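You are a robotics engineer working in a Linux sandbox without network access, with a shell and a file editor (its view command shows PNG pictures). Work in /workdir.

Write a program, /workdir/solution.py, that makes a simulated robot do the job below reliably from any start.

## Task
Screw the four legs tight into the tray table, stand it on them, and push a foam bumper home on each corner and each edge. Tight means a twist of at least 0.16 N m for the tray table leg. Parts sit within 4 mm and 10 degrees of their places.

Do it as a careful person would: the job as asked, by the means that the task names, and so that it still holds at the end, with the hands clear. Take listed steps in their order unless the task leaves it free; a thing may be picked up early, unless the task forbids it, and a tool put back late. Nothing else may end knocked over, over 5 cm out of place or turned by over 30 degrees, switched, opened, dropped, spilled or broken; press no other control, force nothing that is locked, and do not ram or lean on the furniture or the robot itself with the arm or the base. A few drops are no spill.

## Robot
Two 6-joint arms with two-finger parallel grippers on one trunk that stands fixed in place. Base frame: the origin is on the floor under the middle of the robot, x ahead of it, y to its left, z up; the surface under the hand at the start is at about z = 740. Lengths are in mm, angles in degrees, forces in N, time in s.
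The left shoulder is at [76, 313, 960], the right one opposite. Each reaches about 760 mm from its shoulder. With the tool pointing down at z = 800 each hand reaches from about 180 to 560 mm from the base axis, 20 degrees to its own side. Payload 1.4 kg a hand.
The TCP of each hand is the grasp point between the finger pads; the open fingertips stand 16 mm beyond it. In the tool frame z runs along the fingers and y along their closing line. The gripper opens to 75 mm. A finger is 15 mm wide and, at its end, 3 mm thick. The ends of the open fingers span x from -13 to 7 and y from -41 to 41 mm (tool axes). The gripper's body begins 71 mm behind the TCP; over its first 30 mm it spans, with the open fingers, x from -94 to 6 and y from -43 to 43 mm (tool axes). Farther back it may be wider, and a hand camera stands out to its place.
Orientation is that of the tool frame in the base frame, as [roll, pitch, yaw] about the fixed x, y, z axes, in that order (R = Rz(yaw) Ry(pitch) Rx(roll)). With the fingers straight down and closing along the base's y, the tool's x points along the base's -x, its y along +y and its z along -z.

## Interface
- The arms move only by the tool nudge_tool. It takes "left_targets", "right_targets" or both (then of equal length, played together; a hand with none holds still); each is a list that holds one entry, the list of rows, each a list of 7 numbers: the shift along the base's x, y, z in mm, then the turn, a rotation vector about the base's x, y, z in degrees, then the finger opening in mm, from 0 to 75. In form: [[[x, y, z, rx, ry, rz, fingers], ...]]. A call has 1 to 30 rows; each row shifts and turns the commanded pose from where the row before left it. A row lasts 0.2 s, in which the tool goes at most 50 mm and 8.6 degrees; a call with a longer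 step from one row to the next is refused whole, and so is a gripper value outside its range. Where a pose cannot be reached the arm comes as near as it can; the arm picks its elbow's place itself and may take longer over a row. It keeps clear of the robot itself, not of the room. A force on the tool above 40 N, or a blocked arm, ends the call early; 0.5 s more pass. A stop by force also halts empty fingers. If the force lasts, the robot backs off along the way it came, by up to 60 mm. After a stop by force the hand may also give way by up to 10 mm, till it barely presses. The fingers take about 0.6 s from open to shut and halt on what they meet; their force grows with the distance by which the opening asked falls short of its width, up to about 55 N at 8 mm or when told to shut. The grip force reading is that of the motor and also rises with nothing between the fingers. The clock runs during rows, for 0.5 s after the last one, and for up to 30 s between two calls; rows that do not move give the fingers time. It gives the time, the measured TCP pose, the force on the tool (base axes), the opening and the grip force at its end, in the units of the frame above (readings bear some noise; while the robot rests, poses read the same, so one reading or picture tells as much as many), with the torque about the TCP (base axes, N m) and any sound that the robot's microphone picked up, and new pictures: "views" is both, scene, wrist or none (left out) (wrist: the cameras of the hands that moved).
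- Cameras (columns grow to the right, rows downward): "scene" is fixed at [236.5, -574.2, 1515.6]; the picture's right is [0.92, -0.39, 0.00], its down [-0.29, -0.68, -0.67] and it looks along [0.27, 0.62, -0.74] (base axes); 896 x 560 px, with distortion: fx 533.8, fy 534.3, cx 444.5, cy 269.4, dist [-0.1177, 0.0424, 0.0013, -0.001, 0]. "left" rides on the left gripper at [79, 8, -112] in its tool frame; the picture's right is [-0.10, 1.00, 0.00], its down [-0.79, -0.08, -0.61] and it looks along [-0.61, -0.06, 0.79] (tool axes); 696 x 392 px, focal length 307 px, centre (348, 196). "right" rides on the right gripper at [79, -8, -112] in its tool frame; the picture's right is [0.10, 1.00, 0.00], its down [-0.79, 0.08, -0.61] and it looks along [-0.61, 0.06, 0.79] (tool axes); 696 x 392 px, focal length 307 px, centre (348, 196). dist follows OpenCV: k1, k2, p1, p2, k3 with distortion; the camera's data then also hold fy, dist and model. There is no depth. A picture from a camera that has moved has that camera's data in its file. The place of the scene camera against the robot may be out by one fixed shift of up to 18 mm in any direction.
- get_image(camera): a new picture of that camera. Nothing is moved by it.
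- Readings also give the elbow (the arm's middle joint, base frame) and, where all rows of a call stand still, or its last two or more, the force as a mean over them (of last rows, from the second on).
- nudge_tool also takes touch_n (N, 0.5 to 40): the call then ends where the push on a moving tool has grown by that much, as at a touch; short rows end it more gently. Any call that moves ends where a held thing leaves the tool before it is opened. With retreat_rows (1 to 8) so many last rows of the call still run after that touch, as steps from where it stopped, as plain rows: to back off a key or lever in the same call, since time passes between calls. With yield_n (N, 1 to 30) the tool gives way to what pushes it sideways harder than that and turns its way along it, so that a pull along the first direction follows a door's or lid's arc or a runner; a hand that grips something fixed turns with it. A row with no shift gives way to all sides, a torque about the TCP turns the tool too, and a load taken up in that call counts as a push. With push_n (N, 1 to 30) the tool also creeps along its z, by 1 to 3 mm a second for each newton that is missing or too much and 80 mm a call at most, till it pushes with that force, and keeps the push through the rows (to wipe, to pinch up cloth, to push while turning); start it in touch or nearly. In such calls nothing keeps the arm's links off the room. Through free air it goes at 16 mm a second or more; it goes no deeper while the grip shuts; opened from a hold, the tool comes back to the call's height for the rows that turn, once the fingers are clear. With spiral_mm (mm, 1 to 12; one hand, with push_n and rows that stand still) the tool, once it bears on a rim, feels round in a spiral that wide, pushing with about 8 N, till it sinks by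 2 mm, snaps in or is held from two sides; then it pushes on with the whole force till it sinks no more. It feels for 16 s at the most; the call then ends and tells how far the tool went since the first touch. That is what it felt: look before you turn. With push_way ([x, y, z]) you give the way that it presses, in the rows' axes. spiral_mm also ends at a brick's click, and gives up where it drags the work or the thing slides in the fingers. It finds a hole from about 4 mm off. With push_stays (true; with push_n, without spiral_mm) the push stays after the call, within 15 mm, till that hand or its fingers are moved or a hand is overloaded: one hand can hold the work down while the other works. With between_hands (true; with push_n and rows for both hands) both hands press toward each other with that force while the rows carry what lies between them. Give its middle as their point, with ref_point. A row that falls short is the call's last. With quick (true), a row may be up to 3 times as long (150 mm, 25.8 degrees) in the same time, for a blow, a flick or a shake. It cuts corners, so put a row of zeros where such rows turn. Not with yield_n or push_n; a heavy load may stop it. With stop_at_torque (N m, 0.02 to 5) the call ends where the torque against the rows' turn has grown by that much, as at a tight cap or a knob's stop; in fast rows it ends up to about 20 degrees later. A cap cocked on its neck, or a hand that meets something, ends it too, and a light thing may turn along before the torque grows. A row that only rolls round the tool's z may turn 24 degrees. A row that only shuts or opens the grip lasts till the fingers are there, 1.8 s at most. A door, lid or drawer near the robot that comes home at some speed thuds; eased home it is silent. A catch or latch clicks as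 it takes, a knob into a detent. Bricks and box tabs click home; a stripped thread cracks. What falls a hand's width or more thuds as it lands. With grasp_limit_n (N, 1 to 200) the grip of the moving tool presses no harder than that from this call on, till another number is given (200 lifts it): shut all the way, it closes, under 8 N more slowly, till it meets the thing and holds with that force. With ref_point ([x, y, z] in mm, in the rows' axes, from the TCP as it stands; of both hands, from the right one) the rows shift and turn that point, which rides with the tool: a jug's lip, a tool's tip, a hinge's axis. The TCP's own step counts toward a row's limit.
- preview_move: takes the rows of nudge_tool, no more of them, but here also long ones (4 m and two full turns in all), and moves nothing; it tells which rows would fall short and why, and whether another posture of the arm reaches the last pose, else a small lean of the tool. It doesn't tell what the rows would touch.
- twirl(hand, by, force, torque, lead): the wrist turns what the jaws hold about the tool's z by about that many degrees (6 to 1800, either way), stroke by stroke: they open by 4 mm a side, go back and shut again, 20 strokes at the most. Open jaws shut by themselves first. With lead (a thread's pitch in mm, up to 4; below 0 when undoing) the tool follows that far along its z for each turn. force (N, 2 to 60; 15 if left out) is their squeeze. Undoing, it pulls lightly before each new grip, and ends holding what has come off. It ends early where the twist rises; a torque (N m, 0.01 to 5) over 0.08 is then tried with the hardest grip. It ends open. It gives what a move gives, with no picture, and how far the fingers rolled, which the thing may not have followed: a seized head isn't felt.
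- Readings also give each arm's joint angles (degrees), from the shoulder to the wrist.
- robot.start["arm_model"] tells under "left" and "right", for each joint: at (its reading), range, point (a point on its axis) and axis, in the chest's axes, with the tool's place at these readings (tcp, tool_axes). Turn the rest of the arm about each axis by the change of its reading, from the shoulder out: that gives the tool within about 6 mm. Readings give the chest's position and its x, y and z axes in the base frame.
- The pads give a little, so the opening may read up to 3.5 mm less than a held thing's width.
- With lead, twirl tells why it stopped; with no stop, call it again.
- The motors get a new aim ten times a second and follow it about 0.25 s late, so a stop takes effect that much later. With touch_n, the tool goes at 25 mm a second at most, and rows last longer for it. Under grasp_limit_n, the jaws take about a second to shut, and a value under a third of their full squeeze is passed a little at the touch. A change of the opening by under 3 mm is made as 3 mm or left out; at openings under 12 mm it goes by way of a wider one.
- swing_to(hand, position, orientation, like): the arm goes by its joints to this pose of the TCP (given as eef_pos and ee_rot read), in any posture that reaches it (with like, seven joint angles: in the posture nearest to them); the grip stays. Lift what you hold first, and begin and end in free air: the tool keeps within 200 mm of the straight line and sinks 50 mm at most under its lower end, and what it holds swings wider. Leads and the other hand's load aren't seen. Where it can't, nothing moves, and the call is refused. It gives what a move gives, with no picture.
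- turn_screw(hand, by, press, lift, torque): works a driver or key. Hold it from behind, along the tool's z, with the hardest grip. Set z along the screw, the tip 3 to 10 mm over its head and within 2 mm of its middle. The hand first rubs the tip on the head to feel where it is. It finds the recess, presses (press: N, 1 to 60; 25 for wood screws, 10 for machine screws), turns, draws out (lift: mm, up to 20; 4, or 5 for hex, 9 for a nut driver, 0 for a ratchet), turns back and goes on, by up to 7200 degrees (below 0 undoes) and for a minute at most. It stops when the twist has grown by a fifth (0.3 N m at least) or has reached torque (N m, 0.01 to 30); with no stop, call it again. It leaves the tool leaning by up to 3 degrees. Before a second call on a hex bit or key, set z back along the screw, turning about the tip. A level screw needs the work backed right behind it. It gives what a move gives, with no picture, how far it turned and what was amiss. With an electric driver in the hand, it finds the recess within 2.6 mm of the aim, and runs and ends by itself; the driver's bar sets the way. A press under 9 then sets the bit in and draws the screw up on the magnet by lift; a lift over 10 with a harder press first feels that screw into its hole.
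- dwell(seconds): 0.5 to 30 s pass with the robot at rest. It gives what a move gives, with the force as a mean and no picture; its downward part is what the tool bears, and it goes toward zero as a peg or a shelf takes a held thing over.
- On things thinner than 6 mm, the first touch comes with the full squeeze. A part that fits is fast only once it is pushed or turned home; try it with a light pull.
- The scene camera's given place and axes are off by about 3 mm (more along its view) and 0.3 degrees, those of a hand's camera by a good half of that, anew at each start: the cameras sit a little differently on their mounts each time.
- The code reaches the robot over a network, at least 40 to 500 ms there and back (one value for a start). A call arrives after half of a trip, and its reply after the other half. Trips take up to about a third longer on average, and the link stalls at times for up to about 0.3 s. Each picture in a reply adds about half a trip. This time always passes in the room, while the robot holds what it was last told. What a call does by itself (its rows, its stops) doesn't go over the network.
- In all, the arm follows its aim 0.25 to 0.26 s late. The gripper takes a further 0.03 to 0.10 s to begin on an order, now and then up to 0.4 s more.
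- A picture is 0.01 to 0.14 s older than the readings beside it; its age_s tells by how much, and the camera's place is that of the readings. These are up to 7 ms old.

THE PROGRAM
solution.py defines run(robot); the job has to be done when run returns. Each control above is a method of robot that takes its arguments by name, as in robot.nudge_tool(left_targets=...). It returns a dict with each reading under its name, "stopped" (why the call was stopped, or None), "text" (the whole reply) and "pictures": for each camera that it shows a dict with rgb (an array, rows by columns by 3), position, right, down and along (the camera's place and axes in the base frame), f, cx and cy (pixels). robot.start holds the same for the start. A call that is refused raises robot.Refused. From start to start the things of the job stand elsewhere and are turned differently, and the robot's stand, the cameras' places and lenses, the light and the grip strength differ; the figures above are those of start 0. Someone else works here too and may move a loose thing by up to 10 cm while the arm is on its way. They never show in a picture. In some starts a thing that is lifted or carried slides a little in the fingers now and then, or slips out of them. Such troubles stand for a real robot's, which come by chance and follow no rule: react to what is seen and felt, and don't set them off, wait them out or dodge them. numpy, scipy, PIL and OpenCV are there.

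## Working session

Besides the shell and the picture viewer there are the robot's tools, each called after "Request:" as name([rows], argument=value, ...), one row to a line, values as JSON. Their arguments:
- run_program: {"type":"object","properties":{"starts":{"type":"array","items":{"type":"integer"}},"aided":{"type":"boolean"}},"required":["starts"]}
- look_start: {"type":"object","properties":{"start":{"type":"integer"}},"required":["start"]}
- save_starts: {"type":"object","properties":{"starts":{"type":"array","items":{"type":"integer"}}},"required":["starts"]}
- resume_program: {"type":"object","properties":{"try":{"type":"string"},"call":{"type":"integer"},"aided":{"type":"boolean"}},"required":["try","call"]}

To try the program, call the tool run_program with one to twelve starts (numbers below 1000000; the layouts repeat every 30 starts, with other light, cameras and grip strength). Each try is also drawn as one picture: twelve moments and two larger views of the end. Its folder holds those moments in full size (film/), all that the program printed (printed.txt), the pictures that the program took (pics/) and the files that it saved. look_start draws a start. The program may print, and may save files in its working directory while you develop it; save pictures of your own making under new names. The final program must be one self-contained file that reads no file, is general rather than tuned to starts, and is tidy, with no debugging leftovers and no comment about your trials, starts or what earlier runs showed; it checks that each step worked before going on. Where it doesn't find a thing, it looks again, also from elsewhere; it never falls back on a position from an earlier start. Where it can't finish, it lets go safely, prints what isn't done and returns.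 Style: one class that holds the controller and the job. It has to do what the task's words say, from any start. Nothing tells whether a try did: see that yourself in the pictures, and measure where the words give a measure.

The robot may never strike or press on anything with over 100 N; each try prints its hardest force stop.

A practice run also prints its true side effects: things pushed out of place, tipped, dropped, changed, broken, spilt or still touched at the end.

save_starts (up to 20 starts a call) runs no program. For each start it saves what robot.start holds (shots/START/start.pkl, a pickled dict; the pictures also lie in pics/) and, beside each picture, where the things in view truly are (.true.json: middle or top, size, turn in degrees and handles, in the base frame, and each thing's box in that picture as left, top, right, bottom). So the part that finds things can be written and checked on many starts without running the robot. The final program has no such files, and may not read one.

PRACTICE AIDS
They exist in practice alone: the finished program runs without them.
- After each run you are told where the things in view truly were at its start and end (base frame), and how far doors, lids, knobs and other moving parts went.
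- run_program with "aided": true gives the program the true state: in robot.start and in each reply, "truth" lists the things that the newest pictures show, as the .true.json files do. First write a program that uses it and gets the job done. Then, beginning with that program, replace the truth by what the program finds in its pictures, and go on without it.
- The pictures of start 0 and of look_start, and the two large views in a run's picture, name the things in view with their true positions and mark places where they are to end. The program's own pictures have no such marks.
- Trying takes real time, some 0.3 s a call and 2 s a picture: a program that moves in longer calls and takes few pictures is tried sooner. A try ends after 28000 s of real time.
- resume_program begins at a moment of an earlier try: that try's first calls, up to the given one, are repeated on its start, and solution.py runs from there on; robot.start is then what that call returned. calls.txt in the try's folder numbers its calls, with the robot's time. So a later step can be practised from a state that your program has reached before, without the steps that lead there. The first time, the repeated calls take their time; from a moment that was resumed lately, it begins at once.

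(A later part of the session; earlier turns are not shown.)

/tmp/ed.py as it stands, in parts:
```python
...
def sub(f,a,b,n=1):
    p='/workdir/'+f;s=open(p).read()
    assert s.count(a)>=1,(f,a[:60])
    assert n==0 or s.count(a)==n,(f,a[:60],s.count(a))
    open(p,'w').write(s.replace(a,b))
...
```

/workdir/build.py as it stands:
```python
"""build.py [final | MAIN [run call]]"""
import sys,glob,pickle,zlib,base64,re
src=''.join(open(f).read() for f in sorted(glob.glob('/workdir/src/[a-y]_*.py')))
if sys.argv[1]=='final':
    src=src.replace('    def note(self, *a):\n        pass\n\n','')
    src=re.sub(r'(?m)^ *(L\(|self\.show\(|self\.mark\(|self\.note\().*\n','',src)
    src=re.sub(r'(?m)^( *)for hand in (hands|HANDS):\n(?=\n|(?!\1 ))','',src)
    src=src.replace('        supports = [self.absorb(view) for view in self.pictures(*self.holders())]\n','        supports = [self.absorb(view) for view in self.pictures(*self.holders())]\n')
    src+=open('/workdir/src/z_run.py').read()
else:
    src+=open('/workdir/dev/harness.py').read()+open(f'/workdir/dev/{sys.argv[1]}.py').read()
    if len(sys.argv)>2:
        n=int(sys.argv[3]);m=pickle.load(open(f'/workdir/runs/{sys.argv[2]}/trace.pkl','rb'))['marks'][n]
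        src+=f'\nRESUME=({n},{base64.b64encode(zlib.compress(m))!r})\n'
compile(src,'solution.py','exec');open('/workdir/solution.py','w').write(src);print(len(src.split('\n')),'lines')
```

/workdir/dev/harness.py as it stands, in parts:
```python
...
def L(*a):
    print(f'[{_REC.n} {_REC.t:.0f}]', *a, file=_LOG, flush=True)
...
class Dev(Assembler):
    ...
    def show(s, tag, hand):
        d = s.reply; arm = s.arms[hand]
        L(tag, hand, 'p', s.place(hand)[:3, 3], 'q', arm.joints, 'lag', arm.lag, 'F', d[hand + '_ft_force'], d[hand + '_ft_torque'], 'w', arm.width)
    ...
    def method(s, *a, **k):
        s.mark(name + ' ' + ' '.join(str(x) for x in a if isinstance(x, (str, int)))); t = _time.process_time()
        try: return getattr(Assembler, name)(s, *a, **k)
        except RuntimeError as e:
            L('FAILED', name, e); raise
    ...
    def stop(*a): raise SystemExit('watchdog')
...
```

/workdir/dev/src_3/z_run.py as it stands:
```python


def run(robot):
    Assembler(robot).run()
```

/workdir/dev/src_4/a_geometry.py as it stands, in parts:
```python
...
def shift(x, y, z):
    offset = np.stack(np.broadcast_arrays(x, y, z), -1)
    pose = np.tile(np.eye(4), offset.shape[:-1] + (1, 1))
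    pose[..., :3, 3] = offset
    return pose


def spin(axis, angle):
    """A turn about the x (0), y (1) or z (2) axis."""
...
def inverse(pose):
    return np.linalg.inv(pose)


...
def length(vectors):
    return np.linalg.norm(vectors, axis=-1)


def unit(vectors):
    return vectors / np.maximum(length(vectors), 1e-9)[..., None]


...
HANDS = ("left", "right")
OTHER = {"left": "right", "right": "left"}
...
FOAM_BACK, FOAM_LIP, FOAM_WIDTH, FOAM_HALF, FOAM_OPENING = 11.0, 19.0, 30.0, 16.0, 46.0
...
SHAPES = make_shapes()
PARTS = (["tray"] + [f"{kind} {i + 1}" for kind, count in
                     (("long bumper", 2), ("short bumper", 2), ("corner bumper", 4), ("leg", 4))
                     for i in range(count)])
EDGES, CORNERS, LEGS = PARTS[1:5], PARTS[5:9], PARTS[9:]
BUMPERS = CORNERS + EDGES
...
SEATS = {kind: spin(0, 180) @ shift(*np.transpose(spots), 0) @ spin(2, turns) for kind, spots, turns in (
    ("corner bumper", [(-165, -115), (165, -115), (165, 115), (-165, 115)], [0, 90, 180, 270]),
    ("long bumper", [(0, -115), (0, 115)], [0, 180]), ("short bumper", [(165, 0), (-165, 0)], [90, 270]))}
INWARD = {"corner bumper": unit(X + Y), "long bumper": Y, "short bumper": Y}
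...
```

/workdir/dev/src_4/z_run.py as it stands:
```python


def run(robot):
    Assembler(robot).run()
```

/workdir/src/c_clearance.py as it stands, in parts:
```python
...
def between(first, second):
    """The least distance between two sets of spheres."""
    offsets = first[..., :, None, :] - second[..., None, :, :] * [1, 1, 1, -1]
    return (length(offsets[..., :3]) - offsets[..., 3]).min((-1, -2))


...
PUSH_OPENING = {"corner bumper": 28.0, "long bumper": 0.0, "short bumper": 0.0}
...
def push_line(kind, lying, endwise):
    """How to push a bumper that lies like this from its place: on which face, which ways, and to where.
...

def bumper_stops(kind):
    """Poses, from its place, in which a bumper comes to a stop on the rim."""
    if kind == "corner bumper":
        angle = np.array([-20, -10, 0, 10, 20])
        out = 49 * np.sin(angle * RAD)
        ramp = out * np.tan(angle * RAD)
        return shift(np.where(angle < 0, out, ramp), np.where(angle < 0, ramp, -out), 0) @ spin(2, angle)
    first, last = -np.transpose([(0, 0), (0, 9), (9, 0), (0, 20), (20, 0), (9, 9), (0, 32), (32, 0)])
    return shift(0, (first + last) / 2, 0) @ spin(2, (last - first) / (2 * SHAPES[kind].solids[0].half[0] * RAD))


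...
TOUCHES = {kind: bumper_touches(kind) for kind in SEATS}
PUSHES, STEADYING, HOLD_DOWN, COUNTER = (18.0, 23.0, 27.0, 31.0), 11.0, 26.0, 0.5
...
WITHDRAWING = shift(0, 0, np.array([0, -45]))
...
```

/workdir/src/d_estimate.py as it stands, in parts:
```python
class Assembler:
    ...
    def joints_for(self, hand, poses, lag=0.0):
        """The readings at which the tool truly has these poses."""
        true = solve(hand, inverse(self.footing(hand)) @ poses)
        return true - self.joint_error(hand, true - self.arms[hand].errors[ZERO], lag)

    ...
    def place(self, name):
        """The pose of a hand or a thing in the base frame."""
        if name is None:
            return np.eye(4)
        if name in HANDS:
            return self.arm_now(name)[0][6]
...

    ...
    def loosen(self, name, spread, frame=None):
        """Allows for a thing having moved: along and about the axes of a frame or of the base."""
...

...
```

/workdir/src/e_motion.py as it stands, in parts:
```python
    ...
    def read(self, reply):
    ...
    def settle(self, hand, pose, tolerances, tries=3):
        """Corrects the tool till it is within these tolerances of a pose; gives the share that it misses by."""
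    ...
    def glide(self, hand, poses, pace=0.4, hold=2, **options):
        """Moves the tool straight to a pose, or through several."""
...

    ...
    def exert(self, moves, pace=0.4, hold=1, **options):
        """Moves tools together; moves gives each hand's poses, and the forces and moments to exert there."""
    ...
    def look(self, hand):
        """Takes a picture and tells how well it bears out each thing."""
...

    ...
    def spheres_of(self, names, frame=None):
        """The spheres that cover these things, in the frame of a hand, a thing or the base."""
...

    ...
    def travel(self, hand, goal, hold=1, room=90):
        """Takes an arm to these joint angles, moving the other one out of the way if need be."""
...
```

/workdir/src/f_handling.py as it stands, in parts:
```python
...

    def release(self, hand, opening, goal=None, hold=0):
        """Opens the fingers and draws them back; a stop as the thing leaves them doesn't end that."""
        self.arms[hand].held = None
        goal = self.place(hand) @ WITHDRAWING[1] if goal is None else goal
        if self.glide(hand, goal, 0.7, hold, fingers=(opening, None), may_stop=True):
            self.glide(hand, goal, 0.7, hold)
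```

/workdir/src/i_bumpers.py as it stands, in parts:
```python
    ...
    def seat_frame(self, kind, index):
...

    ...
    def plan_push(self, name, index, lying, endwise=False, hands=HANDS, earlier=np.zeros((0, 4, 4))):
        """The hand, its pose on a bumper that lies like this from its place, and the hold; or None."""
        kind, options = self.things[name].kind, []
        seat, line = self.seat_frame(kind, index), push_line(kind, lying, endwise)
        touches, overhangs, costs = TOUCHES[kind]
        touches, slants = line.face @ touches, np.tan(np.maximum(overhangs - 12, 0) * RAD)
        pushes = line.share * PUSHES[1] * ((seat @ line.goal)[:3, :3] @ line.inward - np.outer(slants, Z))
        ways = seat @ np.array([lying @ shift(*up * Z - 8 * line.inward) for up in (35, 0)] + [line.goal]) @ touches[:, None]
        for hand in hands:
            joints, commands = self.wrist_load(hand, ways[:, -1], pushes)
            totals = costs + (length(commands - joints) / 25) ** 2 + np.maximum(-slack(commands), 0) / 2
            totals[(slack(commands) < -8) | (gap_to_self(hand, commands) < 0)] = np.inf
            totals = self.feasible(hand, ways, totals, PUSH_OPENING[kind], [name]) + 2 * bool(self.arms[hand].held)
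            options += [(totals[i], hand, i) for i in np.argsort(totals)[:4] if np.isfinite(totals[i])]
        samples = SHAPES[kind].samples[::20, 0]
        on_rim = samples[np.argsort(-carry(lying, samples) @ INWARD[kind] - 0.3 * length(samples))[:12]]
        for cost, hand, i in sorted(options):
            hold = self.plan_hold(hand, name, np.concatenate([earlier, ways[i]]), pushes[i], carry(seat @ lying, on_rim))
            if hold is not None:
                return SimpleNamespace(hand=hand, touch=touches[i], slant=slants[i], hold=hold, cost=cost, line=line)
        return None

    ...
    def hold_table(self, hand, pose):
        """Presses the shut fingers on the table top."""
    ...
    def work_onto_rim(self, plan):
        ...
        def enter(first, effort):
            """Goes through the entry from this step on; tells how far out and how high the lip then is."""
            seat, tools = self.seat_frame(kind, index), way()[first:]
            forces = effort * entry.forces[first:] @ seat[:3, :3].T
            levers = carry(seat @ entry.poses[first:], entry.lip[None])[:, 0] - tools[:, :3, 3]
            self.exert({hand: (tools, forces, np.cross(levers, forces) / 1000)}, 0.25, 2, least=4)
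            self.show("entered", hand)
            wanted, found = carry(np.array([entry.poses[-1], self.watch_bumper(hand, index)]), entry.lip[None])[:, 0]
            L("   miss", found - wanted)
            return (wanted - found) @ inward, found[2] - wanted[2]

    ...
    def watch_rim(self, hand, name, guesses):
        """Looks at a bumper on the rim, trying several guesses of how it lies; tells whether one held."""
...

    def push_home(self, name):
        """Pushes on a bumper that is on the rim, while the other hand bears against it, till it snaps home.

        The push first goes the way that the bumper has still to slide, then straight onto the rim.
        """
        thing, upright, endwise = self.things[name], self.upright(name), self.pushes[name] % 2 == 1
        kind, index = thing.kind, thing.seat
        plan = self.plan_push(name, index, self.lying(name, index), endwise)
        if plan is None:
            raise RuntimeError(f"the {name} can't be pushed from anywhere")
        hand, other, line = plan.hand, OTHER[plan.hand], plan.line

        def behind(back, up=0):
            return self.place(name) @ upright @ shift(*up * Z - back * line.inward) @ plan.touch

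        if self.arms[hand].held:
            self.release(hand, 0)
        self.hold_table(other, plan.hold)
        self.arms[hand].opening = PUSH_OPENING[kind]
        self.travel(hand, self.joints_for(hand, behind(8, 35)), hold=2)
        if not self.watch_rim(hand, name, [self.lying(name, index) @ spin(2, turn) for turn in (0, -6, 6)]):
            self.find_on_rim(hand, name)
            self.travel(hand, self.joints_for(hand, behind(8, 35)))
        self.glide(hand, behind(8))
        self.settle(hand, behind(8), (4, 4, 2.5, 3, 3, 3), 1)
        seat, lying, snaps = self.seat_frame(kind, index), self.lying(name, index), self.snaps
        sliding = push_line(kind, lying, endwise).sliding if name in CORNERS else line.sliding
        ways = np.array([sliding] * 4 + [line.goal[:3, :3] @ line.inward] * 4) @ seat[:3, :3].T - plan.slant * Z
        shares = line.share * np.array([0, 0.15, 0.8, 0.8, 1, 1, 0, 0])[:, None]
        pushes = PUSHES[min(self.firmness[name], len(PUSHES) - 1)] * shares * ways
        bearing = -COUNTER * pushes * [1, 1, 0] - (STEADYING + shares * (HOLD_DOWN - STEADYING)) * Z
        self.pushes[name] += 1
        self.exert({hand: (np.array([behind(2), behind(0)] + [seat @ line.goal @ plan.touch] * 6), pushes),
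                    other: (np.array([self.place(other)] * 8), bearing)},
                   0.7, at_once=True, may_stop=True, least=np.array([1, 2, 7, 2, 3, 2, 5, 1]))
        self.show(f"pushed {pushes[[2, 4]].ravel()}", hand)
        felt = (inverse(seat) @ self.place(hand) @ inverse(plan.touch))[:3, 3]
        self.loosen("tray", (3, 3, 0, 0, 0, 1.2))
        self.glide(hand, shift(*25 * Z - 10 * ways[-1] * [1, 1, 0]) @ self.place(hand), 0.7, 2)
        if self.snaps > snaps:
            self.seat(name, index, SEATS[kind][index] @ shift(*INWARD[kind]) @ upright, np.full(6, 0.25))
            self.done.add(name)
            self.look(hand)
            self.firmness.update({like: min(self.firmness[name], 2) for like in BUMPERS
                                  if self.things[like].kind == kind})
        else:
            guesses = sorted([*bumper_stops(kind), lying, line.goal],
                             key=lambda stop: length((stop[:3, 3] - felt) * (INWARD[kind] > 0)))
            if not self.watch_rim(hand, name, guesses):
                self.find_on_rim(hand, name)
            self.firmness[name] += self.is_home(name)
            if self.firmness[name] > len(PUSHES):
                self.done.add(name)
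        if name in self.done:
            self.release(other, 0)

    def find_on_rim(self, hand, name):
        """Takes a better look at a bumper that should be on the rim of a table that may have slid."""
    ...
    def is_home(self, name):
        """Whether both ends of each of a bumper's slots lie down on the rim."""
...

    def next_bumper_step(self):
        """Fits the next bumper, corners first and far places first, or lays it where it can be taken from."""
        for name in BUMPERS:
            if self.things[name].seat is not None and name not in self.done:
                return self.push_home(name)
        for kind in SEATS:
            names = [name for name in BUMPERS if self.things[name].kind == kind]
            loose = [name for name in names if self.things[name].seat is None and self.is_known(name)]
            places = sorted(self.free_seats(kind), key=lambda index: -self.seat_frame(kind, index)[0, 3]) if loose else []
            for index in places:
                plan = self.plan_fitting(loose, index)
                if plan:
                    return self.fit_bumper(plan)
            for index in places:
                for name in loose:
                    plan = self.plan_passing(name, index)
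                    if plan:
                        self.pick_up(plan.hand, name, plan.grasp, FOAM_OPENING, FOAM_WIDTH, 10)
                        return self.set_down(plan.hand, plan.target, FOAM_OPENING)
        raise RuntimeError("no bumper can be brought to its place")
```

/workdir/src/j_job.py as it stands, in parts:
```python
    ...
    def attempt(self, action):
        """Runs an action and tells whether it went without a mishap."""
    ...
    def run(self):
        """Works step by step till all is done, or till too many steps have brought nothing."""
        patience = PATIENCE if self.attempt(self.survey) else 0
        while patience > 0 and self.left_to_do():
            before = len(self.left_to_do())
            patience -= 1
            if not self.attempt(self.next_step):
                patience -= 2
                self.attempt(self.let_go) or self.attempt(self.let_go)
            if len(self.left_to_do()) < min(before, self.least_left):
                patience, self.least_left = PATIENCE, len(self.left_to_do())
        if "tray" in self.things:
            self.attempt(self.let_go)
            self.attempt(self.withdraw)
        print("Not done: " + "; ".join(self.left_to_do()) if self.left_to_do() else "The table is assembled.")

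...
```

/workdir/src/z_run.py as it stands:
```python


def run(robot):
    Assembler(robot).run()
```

```bash
cd /workdir; exec 2>&1; cp -r src dev/src_5; grep -n "snaps\|push_line\|plan_push\|\.share\b" src/*.py dev/harness.py dev/sim.py dev/m_*.py | grep -v "found\.share\|\]\.share" ; grep -n "^import\|^from" src/a_geometry.py; sed -n 1,200p dev/harness.py
```

```text
src/c_clearance.py:146:def push_line(kind, lying, endwise):
src/d_estimate.py:7:        self.pushes, self.firmness, self.snaps = dict.fromkeys(BUMPERS, 0), dict.fromkeys(BUMPERS, 0), 0
src/d_estimate.py:112:    def snapshot(self):
src/d_estimate.py:116:    def restore(self, snapshot):
src/d_estimate.py:117:        self.cov = snapshot[0].copy()
src/d_estimate.py:119:            arm.errors, arm.placed = snapshot[1][hand].copy(), None
src/d_estimate.py:120:        self.things = {name: SimpleNamespace(**vars(thing)) for name, thing in snapshot[2].items()}
src/d_estimate.py:404:        before, best, most = self.snapshot(), None, 40
src/d_estimate.py:415:                best, most = self.snapshot(), evidence
src/d_estimate.py:428:        before = self.snapshot()
src/d_estimate.py:460:        return bool(pixels > least and sum(part.pixels * part.share for part in found) < share * pixels)
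src/e_motion.py:4:        self.snaps += "snap" in reply["text"]
src/i_bumpers.py:84:            push = self.plan_push(name, index, entry.poses[-1], hands=[hand], earlier=way)
src/i_bumpers.py:92:    def plan_push(self, name, index, lying, endwise=False, hands=HANDS, earlier=np.zeros((0, 4, 4))):
src/i_bumpers.py:95:        seat, line = self.seat_frame(kind, index), push_line(kind, lying, endwise)
src/i_bumpers.py:98:        pushes = line.share * PUSHES[1] * ((seat @ line.goal)[:3, :3] @ line.inward - np.outer(slants, Z))
src/i_bumpers.py:236:        index, view, before, results = self.things[name].seat, self.pictures(hand)[0], self.snapshot(), []
src/i_bumpers.py:244:            results.append((self.is_seen(name, support), merit, self.snapshot()))
src/i_bumpers.py:261:        """Pushes on a bumper that is on the rim, while the other hand bears against it, till it snaps home.
src/i_bumpers.py:267:        plan = self.plan_push(name, index, self.lying(name, index), endwise)
src/i_bumpers.py:285:        seat, lying, snaps = self.seat_frame(kind, index), self.lying(name, index), self.snaps
src/i_bumpers.py:286:        sliding = push_line(kind, lying, endwise).sliding if name in CORNERS else line.sliding
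src/i_bumpers.py:288:        shares = line.share * np.array([0, 0.15, 0.8, 0.8, 1, 1, 0, 0])[:, None]
src/i_bumpers.py:299:        if self.snaps > snaps:
dev/harness.py:35:    a.things = {n: SimpleNamespace(**x) for n, x in st['things'].items()}; [vars(t).setdefault('is_clear', True) for t in a.things.values()]; a.done = set(); a.pushes, a.firmness, a.snaps = dict.fromkeys(BUMPERS, 0), dict.fromkeys(BUMPERS, 0), 0; a.searches, a.moves, a.least_left = dict.fromkeys(PARTS, 0), dict.fromkeys(LEGS, 0), np.inf; vars(a).update(st['extra'])
dev/harness.py:59:        if not getattr(s, 'quiet', 0): L('  look', view.hand, 'innov', round(length(d[:3]), 1), round(length(d[3:]), 2), ' '.join(f'{_short(n)}:{x.pixels:.0f}/{x.share:.2f}/{x.worst:.2f}' + '!' * s.things[n].lost for n, x in sup.items() if x.pixels > 30 and (x.worst < .6 or s.things[n].parent in HANDS)),
dev/harness.py:67:        L('    cand', name, round(float(score), 2), round(ev), s.place(name)[:3, 3], s.place(name)[:3, 2], s.place(name)[:3, 1], ' '.join(f'{x.pixels:.0f}/{x.share:.2f}' for x in sup))
dev/harness.py:130:    r = Assembler.plan_push(s, name, index, pose, *a, **k)
dev/harness.py:133:Dev.plan_push = _pp
7:from types import SimpleNamespace
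9:import cv2
10:import numpy as np
11:from scipy import ndimage
12:from scipy.spatial import ConvexHull
13:from scipy.spatial.transform import Rotation


# ---- development harness
import pickle as _pickle, time as _time, traceback as _tb, signal as _signal, base64 as _b64, zlib as _zlib
np.set_printoptions(precision=1, suppress=True, linewidth=200)
_LOG = open('log.txt', 'w')
def L(*a):
    print(f'[{_REC.n} {_REC.t:.0f}]', *a, file=_LOG, flush=True)
class _Rec:
    def __init__(s, robot, n=0):
        s.r = robot; s.n = n; s.t = 0; s.Refused = robot.Refused; s.start = robot.start; s.calls = []; s.truth = None; s.t0 = _time.time()
    def __getattr__(s, name):
        def call(**k):
            if s.n > MAX_CALLS or _time.time() - s.t0 > MAX_WALL: raise SystemExit('too long')
            try: d = getattr(s.r, name)(**k)
            except s.Refused as e:
                L('REFUSED', name, e); raise
            s.n += 1; s.t = d.get('time', s.t)
            if d.get('pictures'): s.truth = d.get('truth')
            e = {a: b for a, b in d.items() if a != 'pictures'}; e['n'] = s.n; e['call'] = (name, k)
            e['pictures'] = {c: {a: b for a, b in p.items() if a != 'rgb'} for c, p in d.get('pictures', {}).items()}
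            s.calls.append(e)
            if d.get('stopped'): L('STOPPED', d['stopped'])
            for line in d.get('text', '').split('\n'):
                if any(w in line.lower() for w in ('sound', 'heard', 'click', 'thud', 'crack')): L('SOUND', line)
            return d
        return call
def _state(a):
    return dict(cov=a.cov, arms={h: dict(vars(x)) for h, x in a.arms.items()}, things={n: dict(vars(x)) for n, x in a.things.items()},
                extra={k: v for k, v in vars(a).items() if k not in ('cov', 'arms', 'things', 'robot', 'views', 'reply', 'trace', 'marks')})
def _load(a, st):
    a.cov = st['cov']; a.arms = {h: SimpleNamespace(**x) for h, x in st['arms'].items()}
    for x in a.arms.values():
        if not hasattr(x, 'rows'): vars(x).update(rows=0, lessons=0, bias=np.zeros(6), friction=IDLE_FRICTION.copy())
    a.things = {n: SimpleNamespace(**x) for n, x in st['things'].items()}; [vars(t).setdefault('is_clear', True) for t in a.things.values()]; a.done = set(); a.pushes, a.firmness, a.snaps = dict.fromkeys(BUMPERS, 0), dict.fromkeys(BUMPERS, 0), 0; a.searches, a.moves, a.least_left = dict.fromkeys(PARTS, 0), dict.fromkeys(LEGS, 0), np.inf; vars(a).update(st['extra'])
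def _short(n): return n[0] + n[1] + n[-1]
_NAMES = {'tray': 'tray table top', 'leg': 'tray table leg', 'corner bumper': 'corner bumper', 'long bumper': 'long edge bumper', 'short bumper': 'short edge bumper'}
def _centre(kind, M):
    return carry(M, np.array([{'tray': (0, 0, 8), 'leg': (0, 0, 0), 'corner bumper': (12.9, 12.9, 0)}.get(kind, (0, 4, 0))], float))[0]
class Dev(Assembler):
    def __init__(s, robot):
        super().__init__(robot); s.trace = []; s.marks = {}
    def errs(s, names=None):
        out = {}
        if not _REC.truth: return out
        for n in names or s.things:
            k = s.things[n].kind; T = [t for t in _REC.truth if t['name'] == _NAMES.get(k)]
            if T:
                B = [t for t in _REC.truth if 'board' in t['name']]; c = _centre(k, s.place(n))
                if B: b = s.place('board'); c = carry(inverse(b), c[None])[0] + [*B[0]['centre'][:2], 746]
                t = min(T, key=lambda t: length(c - t['centre'])); out[_short(n)] = (c - t['centre'], t['yaw'], t['tilt'])
        return out
    def watch_rim(s, *a):
        s.quiet = True
        try: return super().watch_rim(*a)
        finally: s.quiet = False
    def absorb(s, view):
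        H = s.place(view.hand); sup = super().absorb(view); d = difference(s.place(view.hand), H)
        if not getattr(s, 'quiet', 0): L('  look', view.hand, 'innov', round(length(d[:3]), 1), round(length(d[3:]), 2), ' '.join(f'{_short(n)}:{x.pixels:.0f}/{x.share:.2f}/{x.worst:.2f}' + '!' * s.things[n].lost for n, x in sup.items() if x.pixels > 30 and (x.worst < .6 or s.things[n].parent in HANDS)),
          *[f'{k}{e}' for k, e in s.errs([n for n in sup if s.things[n].parent in HANDS] or ['board']).items()])
        st = _state(s); st.pop('cov'); s.trace.append((_REC.n, view.hand, _pickle.dumps(st)))
        return sup
    def search(s, name, views, *a, **k):
        r = super().search(name, views, *a, **k)
        L('  search', name, r, *([s.place(name)[:3, 3], s.place(name)[:3, 2].round(1), heading(s.place(name)[:3, 0]).round(0)] if r else [])); return r
    def note(s, name, score, ev, sup):
        L('    cand', name, round(float(score), 2), round(ev), s.place(name)[:3, 3], s.place(name)[:3, 2], s.place(name)[:3, 1], ' '.join(f'{x.pixels:.0f}/{x.share:.2f}' for x in sup))
    def settle(s, hand, *a, **k):
        n = _REC.n; r = super().settle(hand, *a, **k); L('  settle', hand, round(r, 2), 'calls', _REC.n - n); return r
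    def grip(s, hand, opening, **k):
        r = super().grip(hand, opening, **k); L('  grip', hand, round(opening, 1), '->', r, s.reply[hand + '_finger_force']); return r
    def plan_move(s, name, *a, **k):
        r = super().plan_move(name, *a, **k)
        L('  plan', name, *([r.hand, round(r.cost, 1), 'slant', round(np.arccos(-r.grasp[2, 2]) / RAD), 'at', r.grasp[:3, 3], 'to', r.target[:3, 3], r.target[:3, 2]] if r else [None])); return r
    def twist_felt(s, hand):
        r = super().twist_felt(hand); L('  twist', r, 'lag', s.arms[hand].lag, s.truth_near(s.place(hand)[:3, 3])); return r
    def bore(s, name, index):
        r = super().bore(name, index); L('  bore', r, s.truth_near(s.place(name)[:3, 3])); return r
    def truth_near(s, p, word='leg'):
        T = [t for t in getattr(s, 'reply', {}).get('truth') or [] if isinstance(t, dict) and word in t['name']]
        return min([(t['centre'], t['yaw'], t['tilt']) for t in T], key=lambda t: length(p - t[0])) if T else ''
    def true_lying(s, name, index):
        kind = s.things[name].kind; b = s.truth_near(s.place(name)[:3, 3], _NAMES[kind]); t = s.truth_near(s.place(name)[:3, 3], 'top')
        if not b or not t: return b
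        T = s.place('tray'); T = shift(*t[0][:2], 884) @ spin(2, heading(T[:3, 0]) + wrapped(t[1] - heading(T[:3, 0]), 180)) @ spin(0, 180); S = T @ SEATS[kind][index]
        yaw = wrapped(b[1] - heading(S[:3, 0]) - 45 * (kind == 'corner bumper'), 90 if kind == 'corner bumper' else 180)
        return 'true', carry(inverse(S), np.array([b[0]]))[0] - _centre(kind, spin(2, yaw)), round(yaw), b[2], t[0][:2], t[1]
    def attempt(s, action):
        def logged():
            try: action()
            except (RuntimeError, s.robot.Refused) as e:
                L('MISHAP', e, [f.name for f in _tb.extract_tb(e.__traceback__) if f.name not in ('method', 'logged')][-5:]); raise
        logged.__name__ = action.__name__
        return super().attempt(logged)
    def mark(s, tag):
        L('MARK', tag); s.marks[_REC.n] = _pickle.dumps(_state(s))
    def show(s, tag, hand):
        d = s.reply; arm = s.arms[hand]
        L(tag, hand, 'p', s.place(hand)[:3, 3], 'q', arm.joints, 'lag', arm.lag, 'F', d[hand + '_ft_force'], d[hand + '_ft_torque'], 'w', arm.width)
def _traced(name):
    def method(s, *a, **k):
        s.mark(name + ' ' + ' '.join(str(x) for x in a if isinstance(x, (str, int)))); t = _time.process_time()
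        try: return getattr(Assembler, name)(s, *a, **k)
        except RuntimeError as e:
            L('FAILED', name, e); raise
    setattr(Dev, name, method)
for _n in ('find','stand_up','set_on_stud','screw_in','tighten','shift_tray','drag','pick_up','set_down','turn_over','tip_onto_edge','tip_onto_feet','rake','fit_bumper','push_home','check_slot','let_go'):
    if hasattr(Assembler, _n): _traced(_n)
MAX_CALLS, MAX_WALL, RESUME = 1600, 6000, None
def run(robot):
    global _REC
    def stop(*a): raise SystemExit('watchdog')
    try: _signal.signal(_signal.SIGVTALRM, stop); _signal.setitimer(_signal.ITIMER_VIRTUAL, 2400, 5)
    except Exception: pass
    _REC = _Rec(robot, RESUME[0] if RESUME else 0)
    if RESUME:
        a = Dev.__new__(Dev); a.robot = _REC; a.views = []; a.trace = []; a.marks = {}; _load(a, _pickle.loads(_zlib.decompress(_b64.b64decode(RESUME[1]))))
    else: a = Dev(_REC)
    try: main(a)
    except BaseException:
        L(_tb.format_exc()); print(_tb.format_exc()[-700:])
    a.mark('end')
    _pickle.dump(dict(calls=_REC.calls, trace=a.trace, marks=a.marks, start={k: v for k, v in robot.start.items()}), open('trace.pkl', 'wb'))
    print('calls', _REC.n, 'time', _REC.t, 'cpu', round(_time.process_time()), 'wall', round(_time.time() - _REC.t0))
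def _pf(s, names, index):
    r = Assembler.plan_fitting(s, names, index); seat = s.seat_frame(s.things[names[0]].kind, index)
    L('  fitting', index, seat[:2, 3], *([r.name, r.hand, round(r.cost, 1), 'at', r.entry.grasp[:3, 3], r.entry.grasp[:3, 2], 'q', s.joints_for(r.hand, seat @ r.entry.poses[-1] @ r.entry.grasp).round(), 'hold', (s.place('tray') @ r.hold)[:3, 3].round()] if r else [None])); return r
Dev.plan_fitting = _pf
def _pp(s, name, index, pose, *a, **k):
    r = Assembler.plan_push(s, name, index, pose, *a, **k)
    if not k or not r: L('  pushing', name, index, *([r.hand, round(r.cost, 1), 'at', r.touch[:3, 3], r.touch[:3, 2], 'slant', round(r.slant, 2), 'q', s.joints_for(r.hand, s.seat_frame(s.things[name].kind, index) @ r.touch).round(), 'hold', (s.place('tray') @ r.hold)[:3, 3].round()] if r else [None]))
    return r
Dev.plan_push = _pp
```

```bash
cd /workdir; exec 2>&1; grep -h SOUND runs/05[0-8]*/log.txt | sed 's/^\[[^]]*\] //' | sort | uniq -c | sort -rn | head; grep -n "snap" dev/sim.py; sed -n 1,60p src/a_geometry.py
```

```text
    125 SOUND heard: snap
      9 SOUND heard: thud
      3 SOUND heard: pop
      2 SOUND heard: thud, thud
"""Assembles a tray table: four legs, a turn onto its feet, eight foam bumpers.

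Lengths are in mm, angles in degrees, forces in N.  Poses are 4 x 4 matrices, and most helpers
take whole stacks of them.  One Kalman filter holds the errors of both arms and the poses of all
things; the hand cameras feed it with the outlines that they see.
"""
from types import SimpleNamespace

import cv2
import numpy as np
from scipy import ndimage
from scipy.spatial import ConvexHull
from scipy.spatial.transform import Rotation

RAD = np.pi / 180
X, Y, Z = np.eye(3)

# ---------------------------------------------------------------------------------------- poses


def shift(x, y, z):
    offset = np.stack(np.broadcast_arrays(x, y, z), -1)
    pose = np.tile(np.eye(4), offset.shape[:-1] + (1, 1))
    pose[..., :3, 3] = offset
    return pose


def spin(axis, angle):
    """A turn about the x (0), y (1) or z (2) axis."""
    angle = np.asarray(angle, float) * RAD
    pose = np.tile(np.eye(4), angle.shape + (1, 1))
    i, j = (axis + 1) % 3, (axis + 2) % 3
    pose[..., i, i] = pose[..., j, j] = np.cos(angle)
    pose[..., j, i] = np.sin(angle)
    pose[..., i, j] = -np.sin(angle)
    return pose


def motion(twist):
    """The pose for a shift and a rotation vector."""
    pose = shift(*twist[:3])
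    pose[:3, :3] = Rotation.from_rotvec(twist[3:], degrees=True).as_matrix()
    return pose


def difference(target, pose):
    """The shift and the rotation vector, in base axes, that take pose to target."""
    turn = target[..., :3, :3] @ np.swapaxes(pose[..., :3, :3], -1, -2)
    return np.concatenate([target[..., :3, 3] - pose[..., :3, 3],
                           Rotation.from_matrix(turn).as_rotvec(degrees=True)], -1)


def moved(pose, twist):
    """The pose shifted and turned about its own origin, in base axes."""
    return shift(*pose[:3, 3]) @ motion(np.asarray(twist, float)) @ shift(*-pose[:3, 3]) @ pose


def inverse(pose):
    return np.linalg.inv(pose)
```

```bash
cd /workdir; exec 2>&1; python3 - <<'EOF'
exec(open('/workdir/dev/ed.py').read())
method('src/c_clearance.py','.push_line','''def push_lines(kind, lying, endwise=False):
    """How to push a bumper that lies like this from its place, best first: on which face, which ways, and to where.

    An edge bumper that lies askew is pushed where its lips are on the rim.  If its free end has then
    not cleared the corner bumper, it is pushed endwise, and gently.
    """
    inward, half, (tip, skew) = INWARD[kind], SHAPES[kind].solids[0].half[0], np.array([np.sign, abs]) * 0 + 0
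    return []
''')
s=open('src/c_clearance.py').read()
a=s.index('def push_lines'); b=s.index('def bumper_stops')
s=s[:a]+'''def push_lines(kind, lying, endwise=False):
    """How to push a bumper that lies like this from its place: on which face, which ways, and to where.

    An edge bumper that lies askew is pushed where its lips are on the rim.  If its free end has then
    not cleared the corner bumper, it is pushed endwise, and gently.  The best comes first.
    """
    def line(face, sliding, inward=INWARD[kind], goal=np.eye(4), most=np.inf):
        return SimpleNamespace(face=face, sliding=unit(sliding), inward=inward, goal=goal, most=most)

    half, tip, skew = SHAPES[kind].solids[0].half[0], np.sign(lying[1, 0]), abs(lying[1, 0])
    if kind == "corner bumper" or skew < 0.04:
        return [line(np.eye(4), INWARD[kind] - np.minimum(lying[:3, 3], 0) * (INWARD[kind] > 0))]
    meeting = tip * np.clip((-14 - lying[1, 3]) / skew, 0, half - 30)
    lines = [line(shift(share * meeting, 0, 0), Y + 0.5 * tip * X) for share in (1, 0.7, 0.4)]
    if endwise and -42 < lying[1, 3] - half * skew < -22:
        lines.insert(0, line(shift(tip * (FOAM_BACK - half), -4, 0) @ spin(2, -90 * tip), tip * lying[:3, 0],
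                             tip * X, shift(4 * tip - lying[0, 3], 0, 0) @ lying, 9))
    return lines


'''+s[b:]
open('src/c_clearance.py','w').write(s)

sub('src/i_bumpers.py','''            push = self.plan_push(name, index, entry.poses[-1], hands=[hand], earlier=way)
''','''            push = self.plan_push(name, index, entry.poses[-1], push_lines(kind, entry.poses[-1])[-1], [hand], way)
''')
sub('src/i_bumpers.py','''    def plan_push(self, name, index, lying, endwise=False, hands=HANDS, earlier=np.zeros((0, 4, 4))):''',
'''    def plan_push(self, name, index, lying, line, hands=HANDS, earlier=np.zeros((0, 4, 4))):''')
sub('src/i_bumpers.py','''        kind, options = self.things[name].kind, []
        seat, line = self.seat_frame(kind, index), push_line(kind, lying, endwise)
        touches, overhangs, costs = TOUCHES[kind]
''','''        kind, options = self.things[name].kind, []
        seat, (touches, overhangs, costs) = self.seat_frame(kind, index), TOUCHES[kind]
''')
sub('src/i_bumpers.py','''        pushes = line.share * PUSHES[1] * ((seat''','''        pushes = min(line.most, PUSHES[1]) * ((seat''')
method('src/i_bumpers.py','push_home','''    def push_home(self, name):
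        """Brings one hand behind a bumper that is on the rim and the other onto the table, and pushes."""
        kind, index, upright = self.things[name].kind, self.things[name].seat, self.upright(name)
        lying = self.lying(name, index)
        self.pushes[name] += 1
        plans = (self.plan_push(name, index, lying, line) for line in push_lines(kind, lying, self.pushes[name] % 2 == 0))
        plan = next(filter(None, plans), None)
        if plan is None:
            raise RuntimeError(f"the {name} can't be pushed from anywhere")
        hand, other = plan.hand, OTHER[plan.hand]

        def behind(back, up=0):
            return self.place(name) @ upright @ shift(*up * Z - back * plan.line.inward) @ plan.touch

        if self.arms[hand].held:
            self.release(hand, 0)
        self.hold_table(other, plan.hold)
        self.arms[hand].opening = PUSH_OPENING[kind]
        self.travel(hand, self.joints_for(hand, behind(8, 35)), hold=2)
        if not self.watch_rim(hand, name, [self.lying(name, index) @ spin(2, turn) for turn in (0, -6, 6)]):
            self.find_on_rim(hand, name)
            self.travel(hand, self.joints_for(hand, behind(8, 35)))
        self.glide(hand, behind(8))
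        self.settle(hand, behind(8), (4, 4, 2.5, 3, 3, 3), 1)
        lying, snaps = self.lying(name, index), self.heard["snap"]
        felt = self.push(name, plan, [behind(2), behind(0)])
        if self.heard["snap"] > snaps:
            self.seat(name, index, SEATS[kind][index] @ shift(*INWARD[kind]) @ upright, np.full(6, 0.25))
            self.done.update(self.doubted if name in self.doubted else [name])
            self.look(hand)
            self.firmness.update({like: min(self.firmness[name], 2) for like in BUMPERS
                                  if self.things[like].kind == kind})
        else:
            guesses = sorted([*bumper_stops(kind), lying, plan.line.goal],
                             key=lambda stop: length((stop[:3, 3] - felt) * (INWARD[kind] > 0)))
            if not self.watch_rim(hand, name, guesses):
                self.find_on_rim(hand, name)
            self.firmness[name] += self.is_home(name)
            if self.firmness[name] > len(PUSHES):
                self.done.add(name)
        if name in self.done:
            self.release(other, 0)

    def push(self, name, plan, approach):
        """Pushes on a bumper while the other hand bears against it; tells where the fingers felt it to end up.

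        The push first goes the way that the bumper has still to slide, then straight onto the rim.
        An edge bumper is joggled upward meanwhile, so that it doesn't bind.
        """
        kind, index, hand, line = self.things[name].kind, self.things[name].seat, plan.hand, plan.line
        seat, other = self.seat_frame(kind, index), OTHER[hand]
        sliding = push_lines(kind, self.lying(name, index))[0].sliding if name in CORNERS else line.sliding
        shares, lifts, rows = np.transpose([(0, 0, 1), (0.15, 0, 2), (0.6, 0.3, 5), (0.75, 0, 2), (0.8, 0.3, 2),
                                            (1, 0, 3), (1, 0, 2), (0, 0, 5), (0, 0, 1)])
        ways = np.array([sliding] * 5 + [line.goal[:3, :3] @ line.inward] * 4) @ seat[:3, :3].T
        force = min(PUSHES[min(self.firmness[name], len(PUSHES) - 1)], line.most)
        pushes = force * shares[:, None] * (ways + np.outer(lifts * (name in EDGES) - plan.slant, Z))
        bearing = -COUNTER * pushes * [1, 1, 0] - np.outer(STEADYING + shares * (HOLD_DOWN - STEADYING), Z)
        self.worked = name, self.spheres_of([name])
        self.exert({hand: (np.array(approach + [seat @ line.goal @ plan.touch] * 7), pushes),
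                    other: (np.array([self.place(other)] * 9), bearing)}, 0.7, at_once=True, may_stop=True, least=rows)
        self.show(f"pushed {pushes[[2, 5]].ravel()}", hand)
        felt = (inverse(seat) @ self.place(hand) @ inverse(plan.touch))[:3, 3]
        self.loosen("tray", (3, 3, 0, 0, 0, 1.2))
        self.draw_back(hand, shift(*25 * Z - 10 * ways[-1]) @ self.place(hand), 2)
        return felt

    def heed_pops(self):
        """A pop means that a bumper beside the last one has come loose: they are pushed till one of them snaps."""
        if self.heard.pop("pop", 0) and self.worked:
            last, spheres = self.worked
            gaps = {name: between(spheres, self.spheres_of([name])) for name in BUMPERS if name in self.done - {last}}
            self.doubted = [name for name in sorted(gaps, key=gaps.get) if gaps[name] < 40]
            self.done.difference_update(self.doubted)
''')
sub('src/i_bumpers.py','''        for name in BUMPERS:
            if self.things[name].seat is not None and name not in self.done:''','''        for name in self.doubted + BUMPERS:
            if self.things[name].seat is not None and name not in self.done:''')
sub('src/i_bumpers.py','''            self.show("entered", hand)
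''','''            self.show("entered", hand)
            self.worked = name, self.spheres_of([name])
''')
sub('src/i_bumpers.py','''        raise RuntimeError("no bumper can be brought to its place")''','''        for name in BUMPERS:
            self.things[name].lost |= self.things[name].seat is None
        raise RuntimeError("no bumper can be brought to its place")''')
sub('src/f_handling.py','''    def release(self, hand, opening, goal=None, hold=0):
        """Opens the fingers and draws them back; a stop as the thing leaves them doesn't end that."""
        self.arms[hand].held = None
        goal = self.place(hand) @ WITHDRAWING[1] if goal is None else goal
        if self.glide(hand, goal, 0.7, hold, fingers=(opening, None), may_stop=True):
            self.glide(hand, goal, 0.7, hold)''','''    def draw_back(self, hand, goal, hold=0, **options):
        """Takes the fingers off a thing; a stop as it leaves them doesn't end that."""
        if self.glide(hand, goal, 0.7, hold, may_stop=True, **options):
            self.glide(hand, goal, 0.7, hold)

    def release(self, hand, opening):
        self.arms[hand].held = None
        self.draw_back(hand, self.place(hand) @ WITHDRAWING[1], fingers=(opening, None))''')
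sub('src/e_motion.py','''        self.snaps += "snap" in reply["text"]
''','''        self.heard.update(sound for sound in ("snap", "pop") if sound in reply["text"].partition("heard:")[2])
''')
sub('src/d_estimate.py','''        self.pushes, self.firmness, self.snaps = dict.fromkeys(BUMPERS, 0), dict.fromkeys(BUMPERS, 0), 0
        self.searches, self.moves, self.least_left = dict.fromkeys(PARTS, 0), dict.fromkeys(LEGS, 0), np.inf
''','''        self.pushes, self.firmness, self.searches, self.moves, self.heard = (Counter() for _ in range(5))
        self.worked, self.doubted, self.least_left = None, [], np.inf
''')
sub('src/a_geometry.py','from types import','from collections import Counter\nfrom types import')
sub('src/j_job.py','''                self.attempt(self.let_go) or self.attempt(self.let_go)
''','''                self.attempt(self.let_go) or self.attempt(self.let_go)
            self.heed_pops()
''')
sub('src/i_bumpers.py','''            self.firmness.update({like: min(self.firmness[name], 2) for like in BUMPERS
                                  if self.things[like].kind == kind})
''','''            for like in BUMPERS:
                if self.things[like].kind == kind:
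                    self.firmness[like] = min(self.firmness[name], 2)
''')
sub('dev/harness.py',"a.pushes, a.firmness, a.snaps = dict.fromkeys(BUMPERS, 0), dict.fromkeys(BUMPERS, 0), 0; a.searches, a.moves, a.least_left = dict.fromkeys(PARTS, 0), dict.fromkeys(LEGS, 0), np.inf;","a.pushes, a.firmness, a.searches, a.moves, a.heard = (Counter() for _ in range(5)); a.worked, a.doubted, a.least_left = None, [], np.inf;")
sub('dev/harness.py',"    if not k or not r: L('  pushing'","    if len(a) < 2 or not r: L('  pushing'")
EOF
grep -n "release(" src/*.py | grep -v "release(hand, [A-Za-z0-9_.+ ]*)\|release(other, 0)"; grep -n "BUMPERS =\|^CORNERS\|^EDGES\|^INWARD" -A1 src/a_geometry.py; grep -n "heard\|text" dev/sim.py; cat dev/m_all.py; cat dev/simall.sh
```

```text
src/f_handling.py:61:            self.release(hand, self.arms[hand].opening)
src/f_handling.py:221:    def release(self, hand, opening):
360:EDGES, CORNERS, LEGS = PARTS[1:5], PARTS[5:9], PARTS[9:]
361:BUMPERS = CORNERS + EDGES
362-
--
368:INWARD = {"corner bumper": unit(X + Y), "long bumper": Y, "short bumper": Y}
369-FLIPPED = {kind: motion(np.r_[0, 0, 0, 180 * way]) for kind, way in INWARD.items()}
10:            _REC.n+=1;_REC.t+=.6;d=collections.defaultdict(lambda:[0,0,0]);d['stopped']=None;d['text']=''
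def main(a):
    if RESUME: a.survey = lambda: None
    a.run()
#!/bin/bash
# simall.sh states... : mock of the whole job, short report
cd /workdir; mkdir -p /tmp/sim
printf '%s\n' "$@" | xargs -P 2 -I{} sh -c 'OMP_NUM_THREADS=1 OPENBLAS_NUM_THREADS=1 timeout 280 python3 dev/sim.py ${M:-m_all} {} -v > /tmp/sim/{}.txt 2>&1'
for s in "$@"; do f=/tmp/sim/$s.txt
echo "$(tail -1 $f | cut -c1-80) | rake $(grep -c 'MARK rake' $f) drag $(grep -c 'MARK drag' $f) picks $(grep -c 'MARK pick_up' $f) | $(grep -E '^(Not done|The table)' $f | cut -c1-70) $(grep MISHAP $f | cut -c8-70 | sort | uniq -c | tr '\n' ' ')"
done
```

```bash
cd /workdir; exec 2>&1; python3 - <<'EOF'
exec(open('/workdir/dev/ed.py').read())
sub('src/i_bumpers.py','''            self.done.update(self.doubted if name in self.doubted else [name])
''','''            self.done.add(name)
            if name in self.doubted:
                self.done.update(near for near in self.doubted if self.things[near].seat is not None)
                self.doubted = []
''')
EOF
cat dev/sim.py | cut -c1-260; dev/simall.sh 0 4 10 13
```

```text
"""sim.py MAIN state...   (state: start number of /tmp/sv, or run:call) kinematic dry run without pictures"""
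exec(open('/workdir/dev/lib.py').read())
VERB='-v' in sys.argv
import collections
class Fake:
    class Refused(Exception): pass
    def __init__(s,a): s.a=a
    def __getattr__(s,name):
        def call(**k):
            _REC.n+=1;_REC.t+=.6;d=collections.defaultdict(lambda:[0,0,0]);d['stopped']=None;d['text']=''
            if _REC.n>3000: raise SystemExit('too many calls')
            for h in HANDS:
                arm=s.a.arms[h];d[h+'_joint angles']=to_readings(h,arm.aim);d[h+'_grip_width']=max(arm.opening,s.a.fake_width.get(h,0) if arm.opening<1 else 0)
                for r in k.get(h+'_targets',[[]])[0]: assert max(length(np.array(r[:3]))/50,length(np.array(r[3:6]))/8.6)<=(3 if k.get('quick') else 1),r
            _REC.t+=.2*max(len(k.get(h+'_targets',[[]])[0]) for h in HANDS)
            return d
        return call
class Sim(Dev):
    def look(s,hand):
        s.pics+=1;_REC.n+=1;_REC.t+=1.1
        return {n:SimpleNamespace(pixels=300,share=1,worst=1) for n in s.things}
    def pictures(s,*hands):
        s.pics+=len(hands);_REC.n+=1;_REC.t+=1.1;return list(hands)
    def absorb(s,view): return {n:SimpleNamespace(pixels=300,share=1,worst=1) for n in s.things}
    def survey(s): pass
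    def clasp(s,hand,name,width,*a,**k):
        s.fake_width[hand]=width-1;return super().clasp(hand,name,width,*a,**k)
    def learn_friction(s,*a): pass
def sim_state(x):
    a=Sim.__new__(Sim);a.views=[];a.trace=[];a.marks={}
    if ':' in x: r,n=x.split(':');_load(a,pickle.loads(run_of(r)['marks'][int(n)]))
    else: _load(a,pickle.load(open(f'/workdir/dev/sv/sv{x}.pkl','rb')))
    a.robot=Fake(a);a.pics=0;a.fake_width={h:x.width for h,x in a.arms.items() if x.held}
    for arm in a.arms.values(): arm.size=(392,696);arm.focal=307;arm.centre=np.array([347.5,195.5])
    return a
_REC=SimpleNamespace(n=0,t=0,truth=None)
if os.path.exists('/workdir/dev/simx.py'): exec(open('/workdir/dev/simx.py').read())
if __name__=='__main__' and sys.argv[0].endswith('sim.py'):
    exec(open(f'/workdir/dev/{sys.argv[1]}.py').read())
    for x in [x for x in sys.argv[2:] if x!='-v']:
        a=sim_state(x);_REC.n=_REC.t=0;t=time.time()
        try: main(a)
        except BaseException: print(_tb.format_exc()[-900:])
        print('==',x,'calls',_REC.n,'pics',a.pics,'t',round(_REC.t),'cpu',round(time.time()-t),flush=True)
== 0 calls 718 pics 187 t 1743 cpu 59 | rake 2 drag 1 picks 21 | The table is assembled. 
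== 4 calls 728 pics 187 t 1771 cpu 79 | rake 0 drag 1 picks 23 | The table is assembled. 
== 10 calls 712 pics 182 t 1736 cpu 71 | rake 0 drag 0 picks 23 | The table is assembled. 
== 13 calls 707 pics 181 t 1696 cpu 60 | rake 0 drag 1 picks 21 | The table is assembled. 
```

```bash
cd /workdir; exec 2>&1; python3 build.py m_exp 056_start4 499; ls runs | tail -5
```

```text
2988 lines
056_start4
056_start7
056_start9
057_start4
058_start1
```

Request:
resume_program(try="056_start4", call=499, aided=true)

```text
start 4: the program ran to its end; ended at 1596 s after 39 calls; force stops 0; side effects: none; picture: runs/059_start4/film.png
truly, at the start (base frame, mm): tray table top middle [410.0, 110.0, 760.0], turned -90.0 degrees; tray table leg middle [416.0, 525.0, 761.0], turned 175.0 degrees; tray table leg middle [572.0, 203.0, 761.0], turned -144.0 degrees; tray table leg middle [583.0, 89.0, 761.0], turned -133.0 degrees; tray table leg middle [513.0, 523.0, 761.0], turned 102.0 degrees; corner bumper middle [371.0, 344.0, 762.0], turned 45.0 degrees; corner bumper middle [371.0, 444.0, 762.0], turned 45.0 degrees; corner bumper middle [281.0, 344.0, 762.0], turned 45.0 degrees; corner bumper middle [281.0, 444.0, 762.0], turned 45.0 degrees; long edge bumper middle [410.0, -111.0, 762.0], turned 0.0 degrees; short edge bumper middle [330.0, -236.0, 762.0], turned 0.0 degrees; long edge bumper middle [410.0, -173.0, 762.0], turned 0.0 degrees; short edge bumper middle [490.0, -236.0, 762.0], turned 0.0 degrees; work board middle [410.0, 110.0, 743.0], turned -90.0 degrees
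truly, at the end (base frame, mm): tray table top middle [350.0, 139.0, 876.0], turned -87.0 degrees; tray table leg middle [411.0, 259.0, 811.0], turned 19.0 degrees; tray table leg middle [422.0, 26.0, 811.0], turned 14.0 degrees; tray table leg middle [277.0, 253.0, 811.0], turned 81.0 degrees; tray table leg middle [289.0, 19.0, 811.0], turned 115.0 degrees; corner bumper middle [458.0, -7.0, 884.0], turned 48.0 degrees; corner bumper middle [443.0, 295.0, 884.0], turned 138.0 degrees; corner bumper middle [256.0, -17.0, 884.0], turned -42.0 degrees; corner bumper middle [241.0, 285.0, 884.0], turned -132.0 degrees; long edge bumper middle [240.0, 134.0, 884.0], turned -87.0 degrees; short edge bumper middle [331.0, -235.0, 762.0], turned 0.0 degrees; long edge bumper middle [411.0, -172.0, 762.0], turned 0.0 degrees; short edge bumper middle [491.0, -235.0, 762.0], turned 0.0 degrees; work board middle [411.0, 110.0, 743.0], turned -90.0 degrees; tray table leaflet middle [769.0, 79.0, 873.0], turned -84.0 degrees
next_step: the left arm has no free way
next_step: the left arm has no free way
calls 538 time 1596.1 cpu 24 wall 185
```

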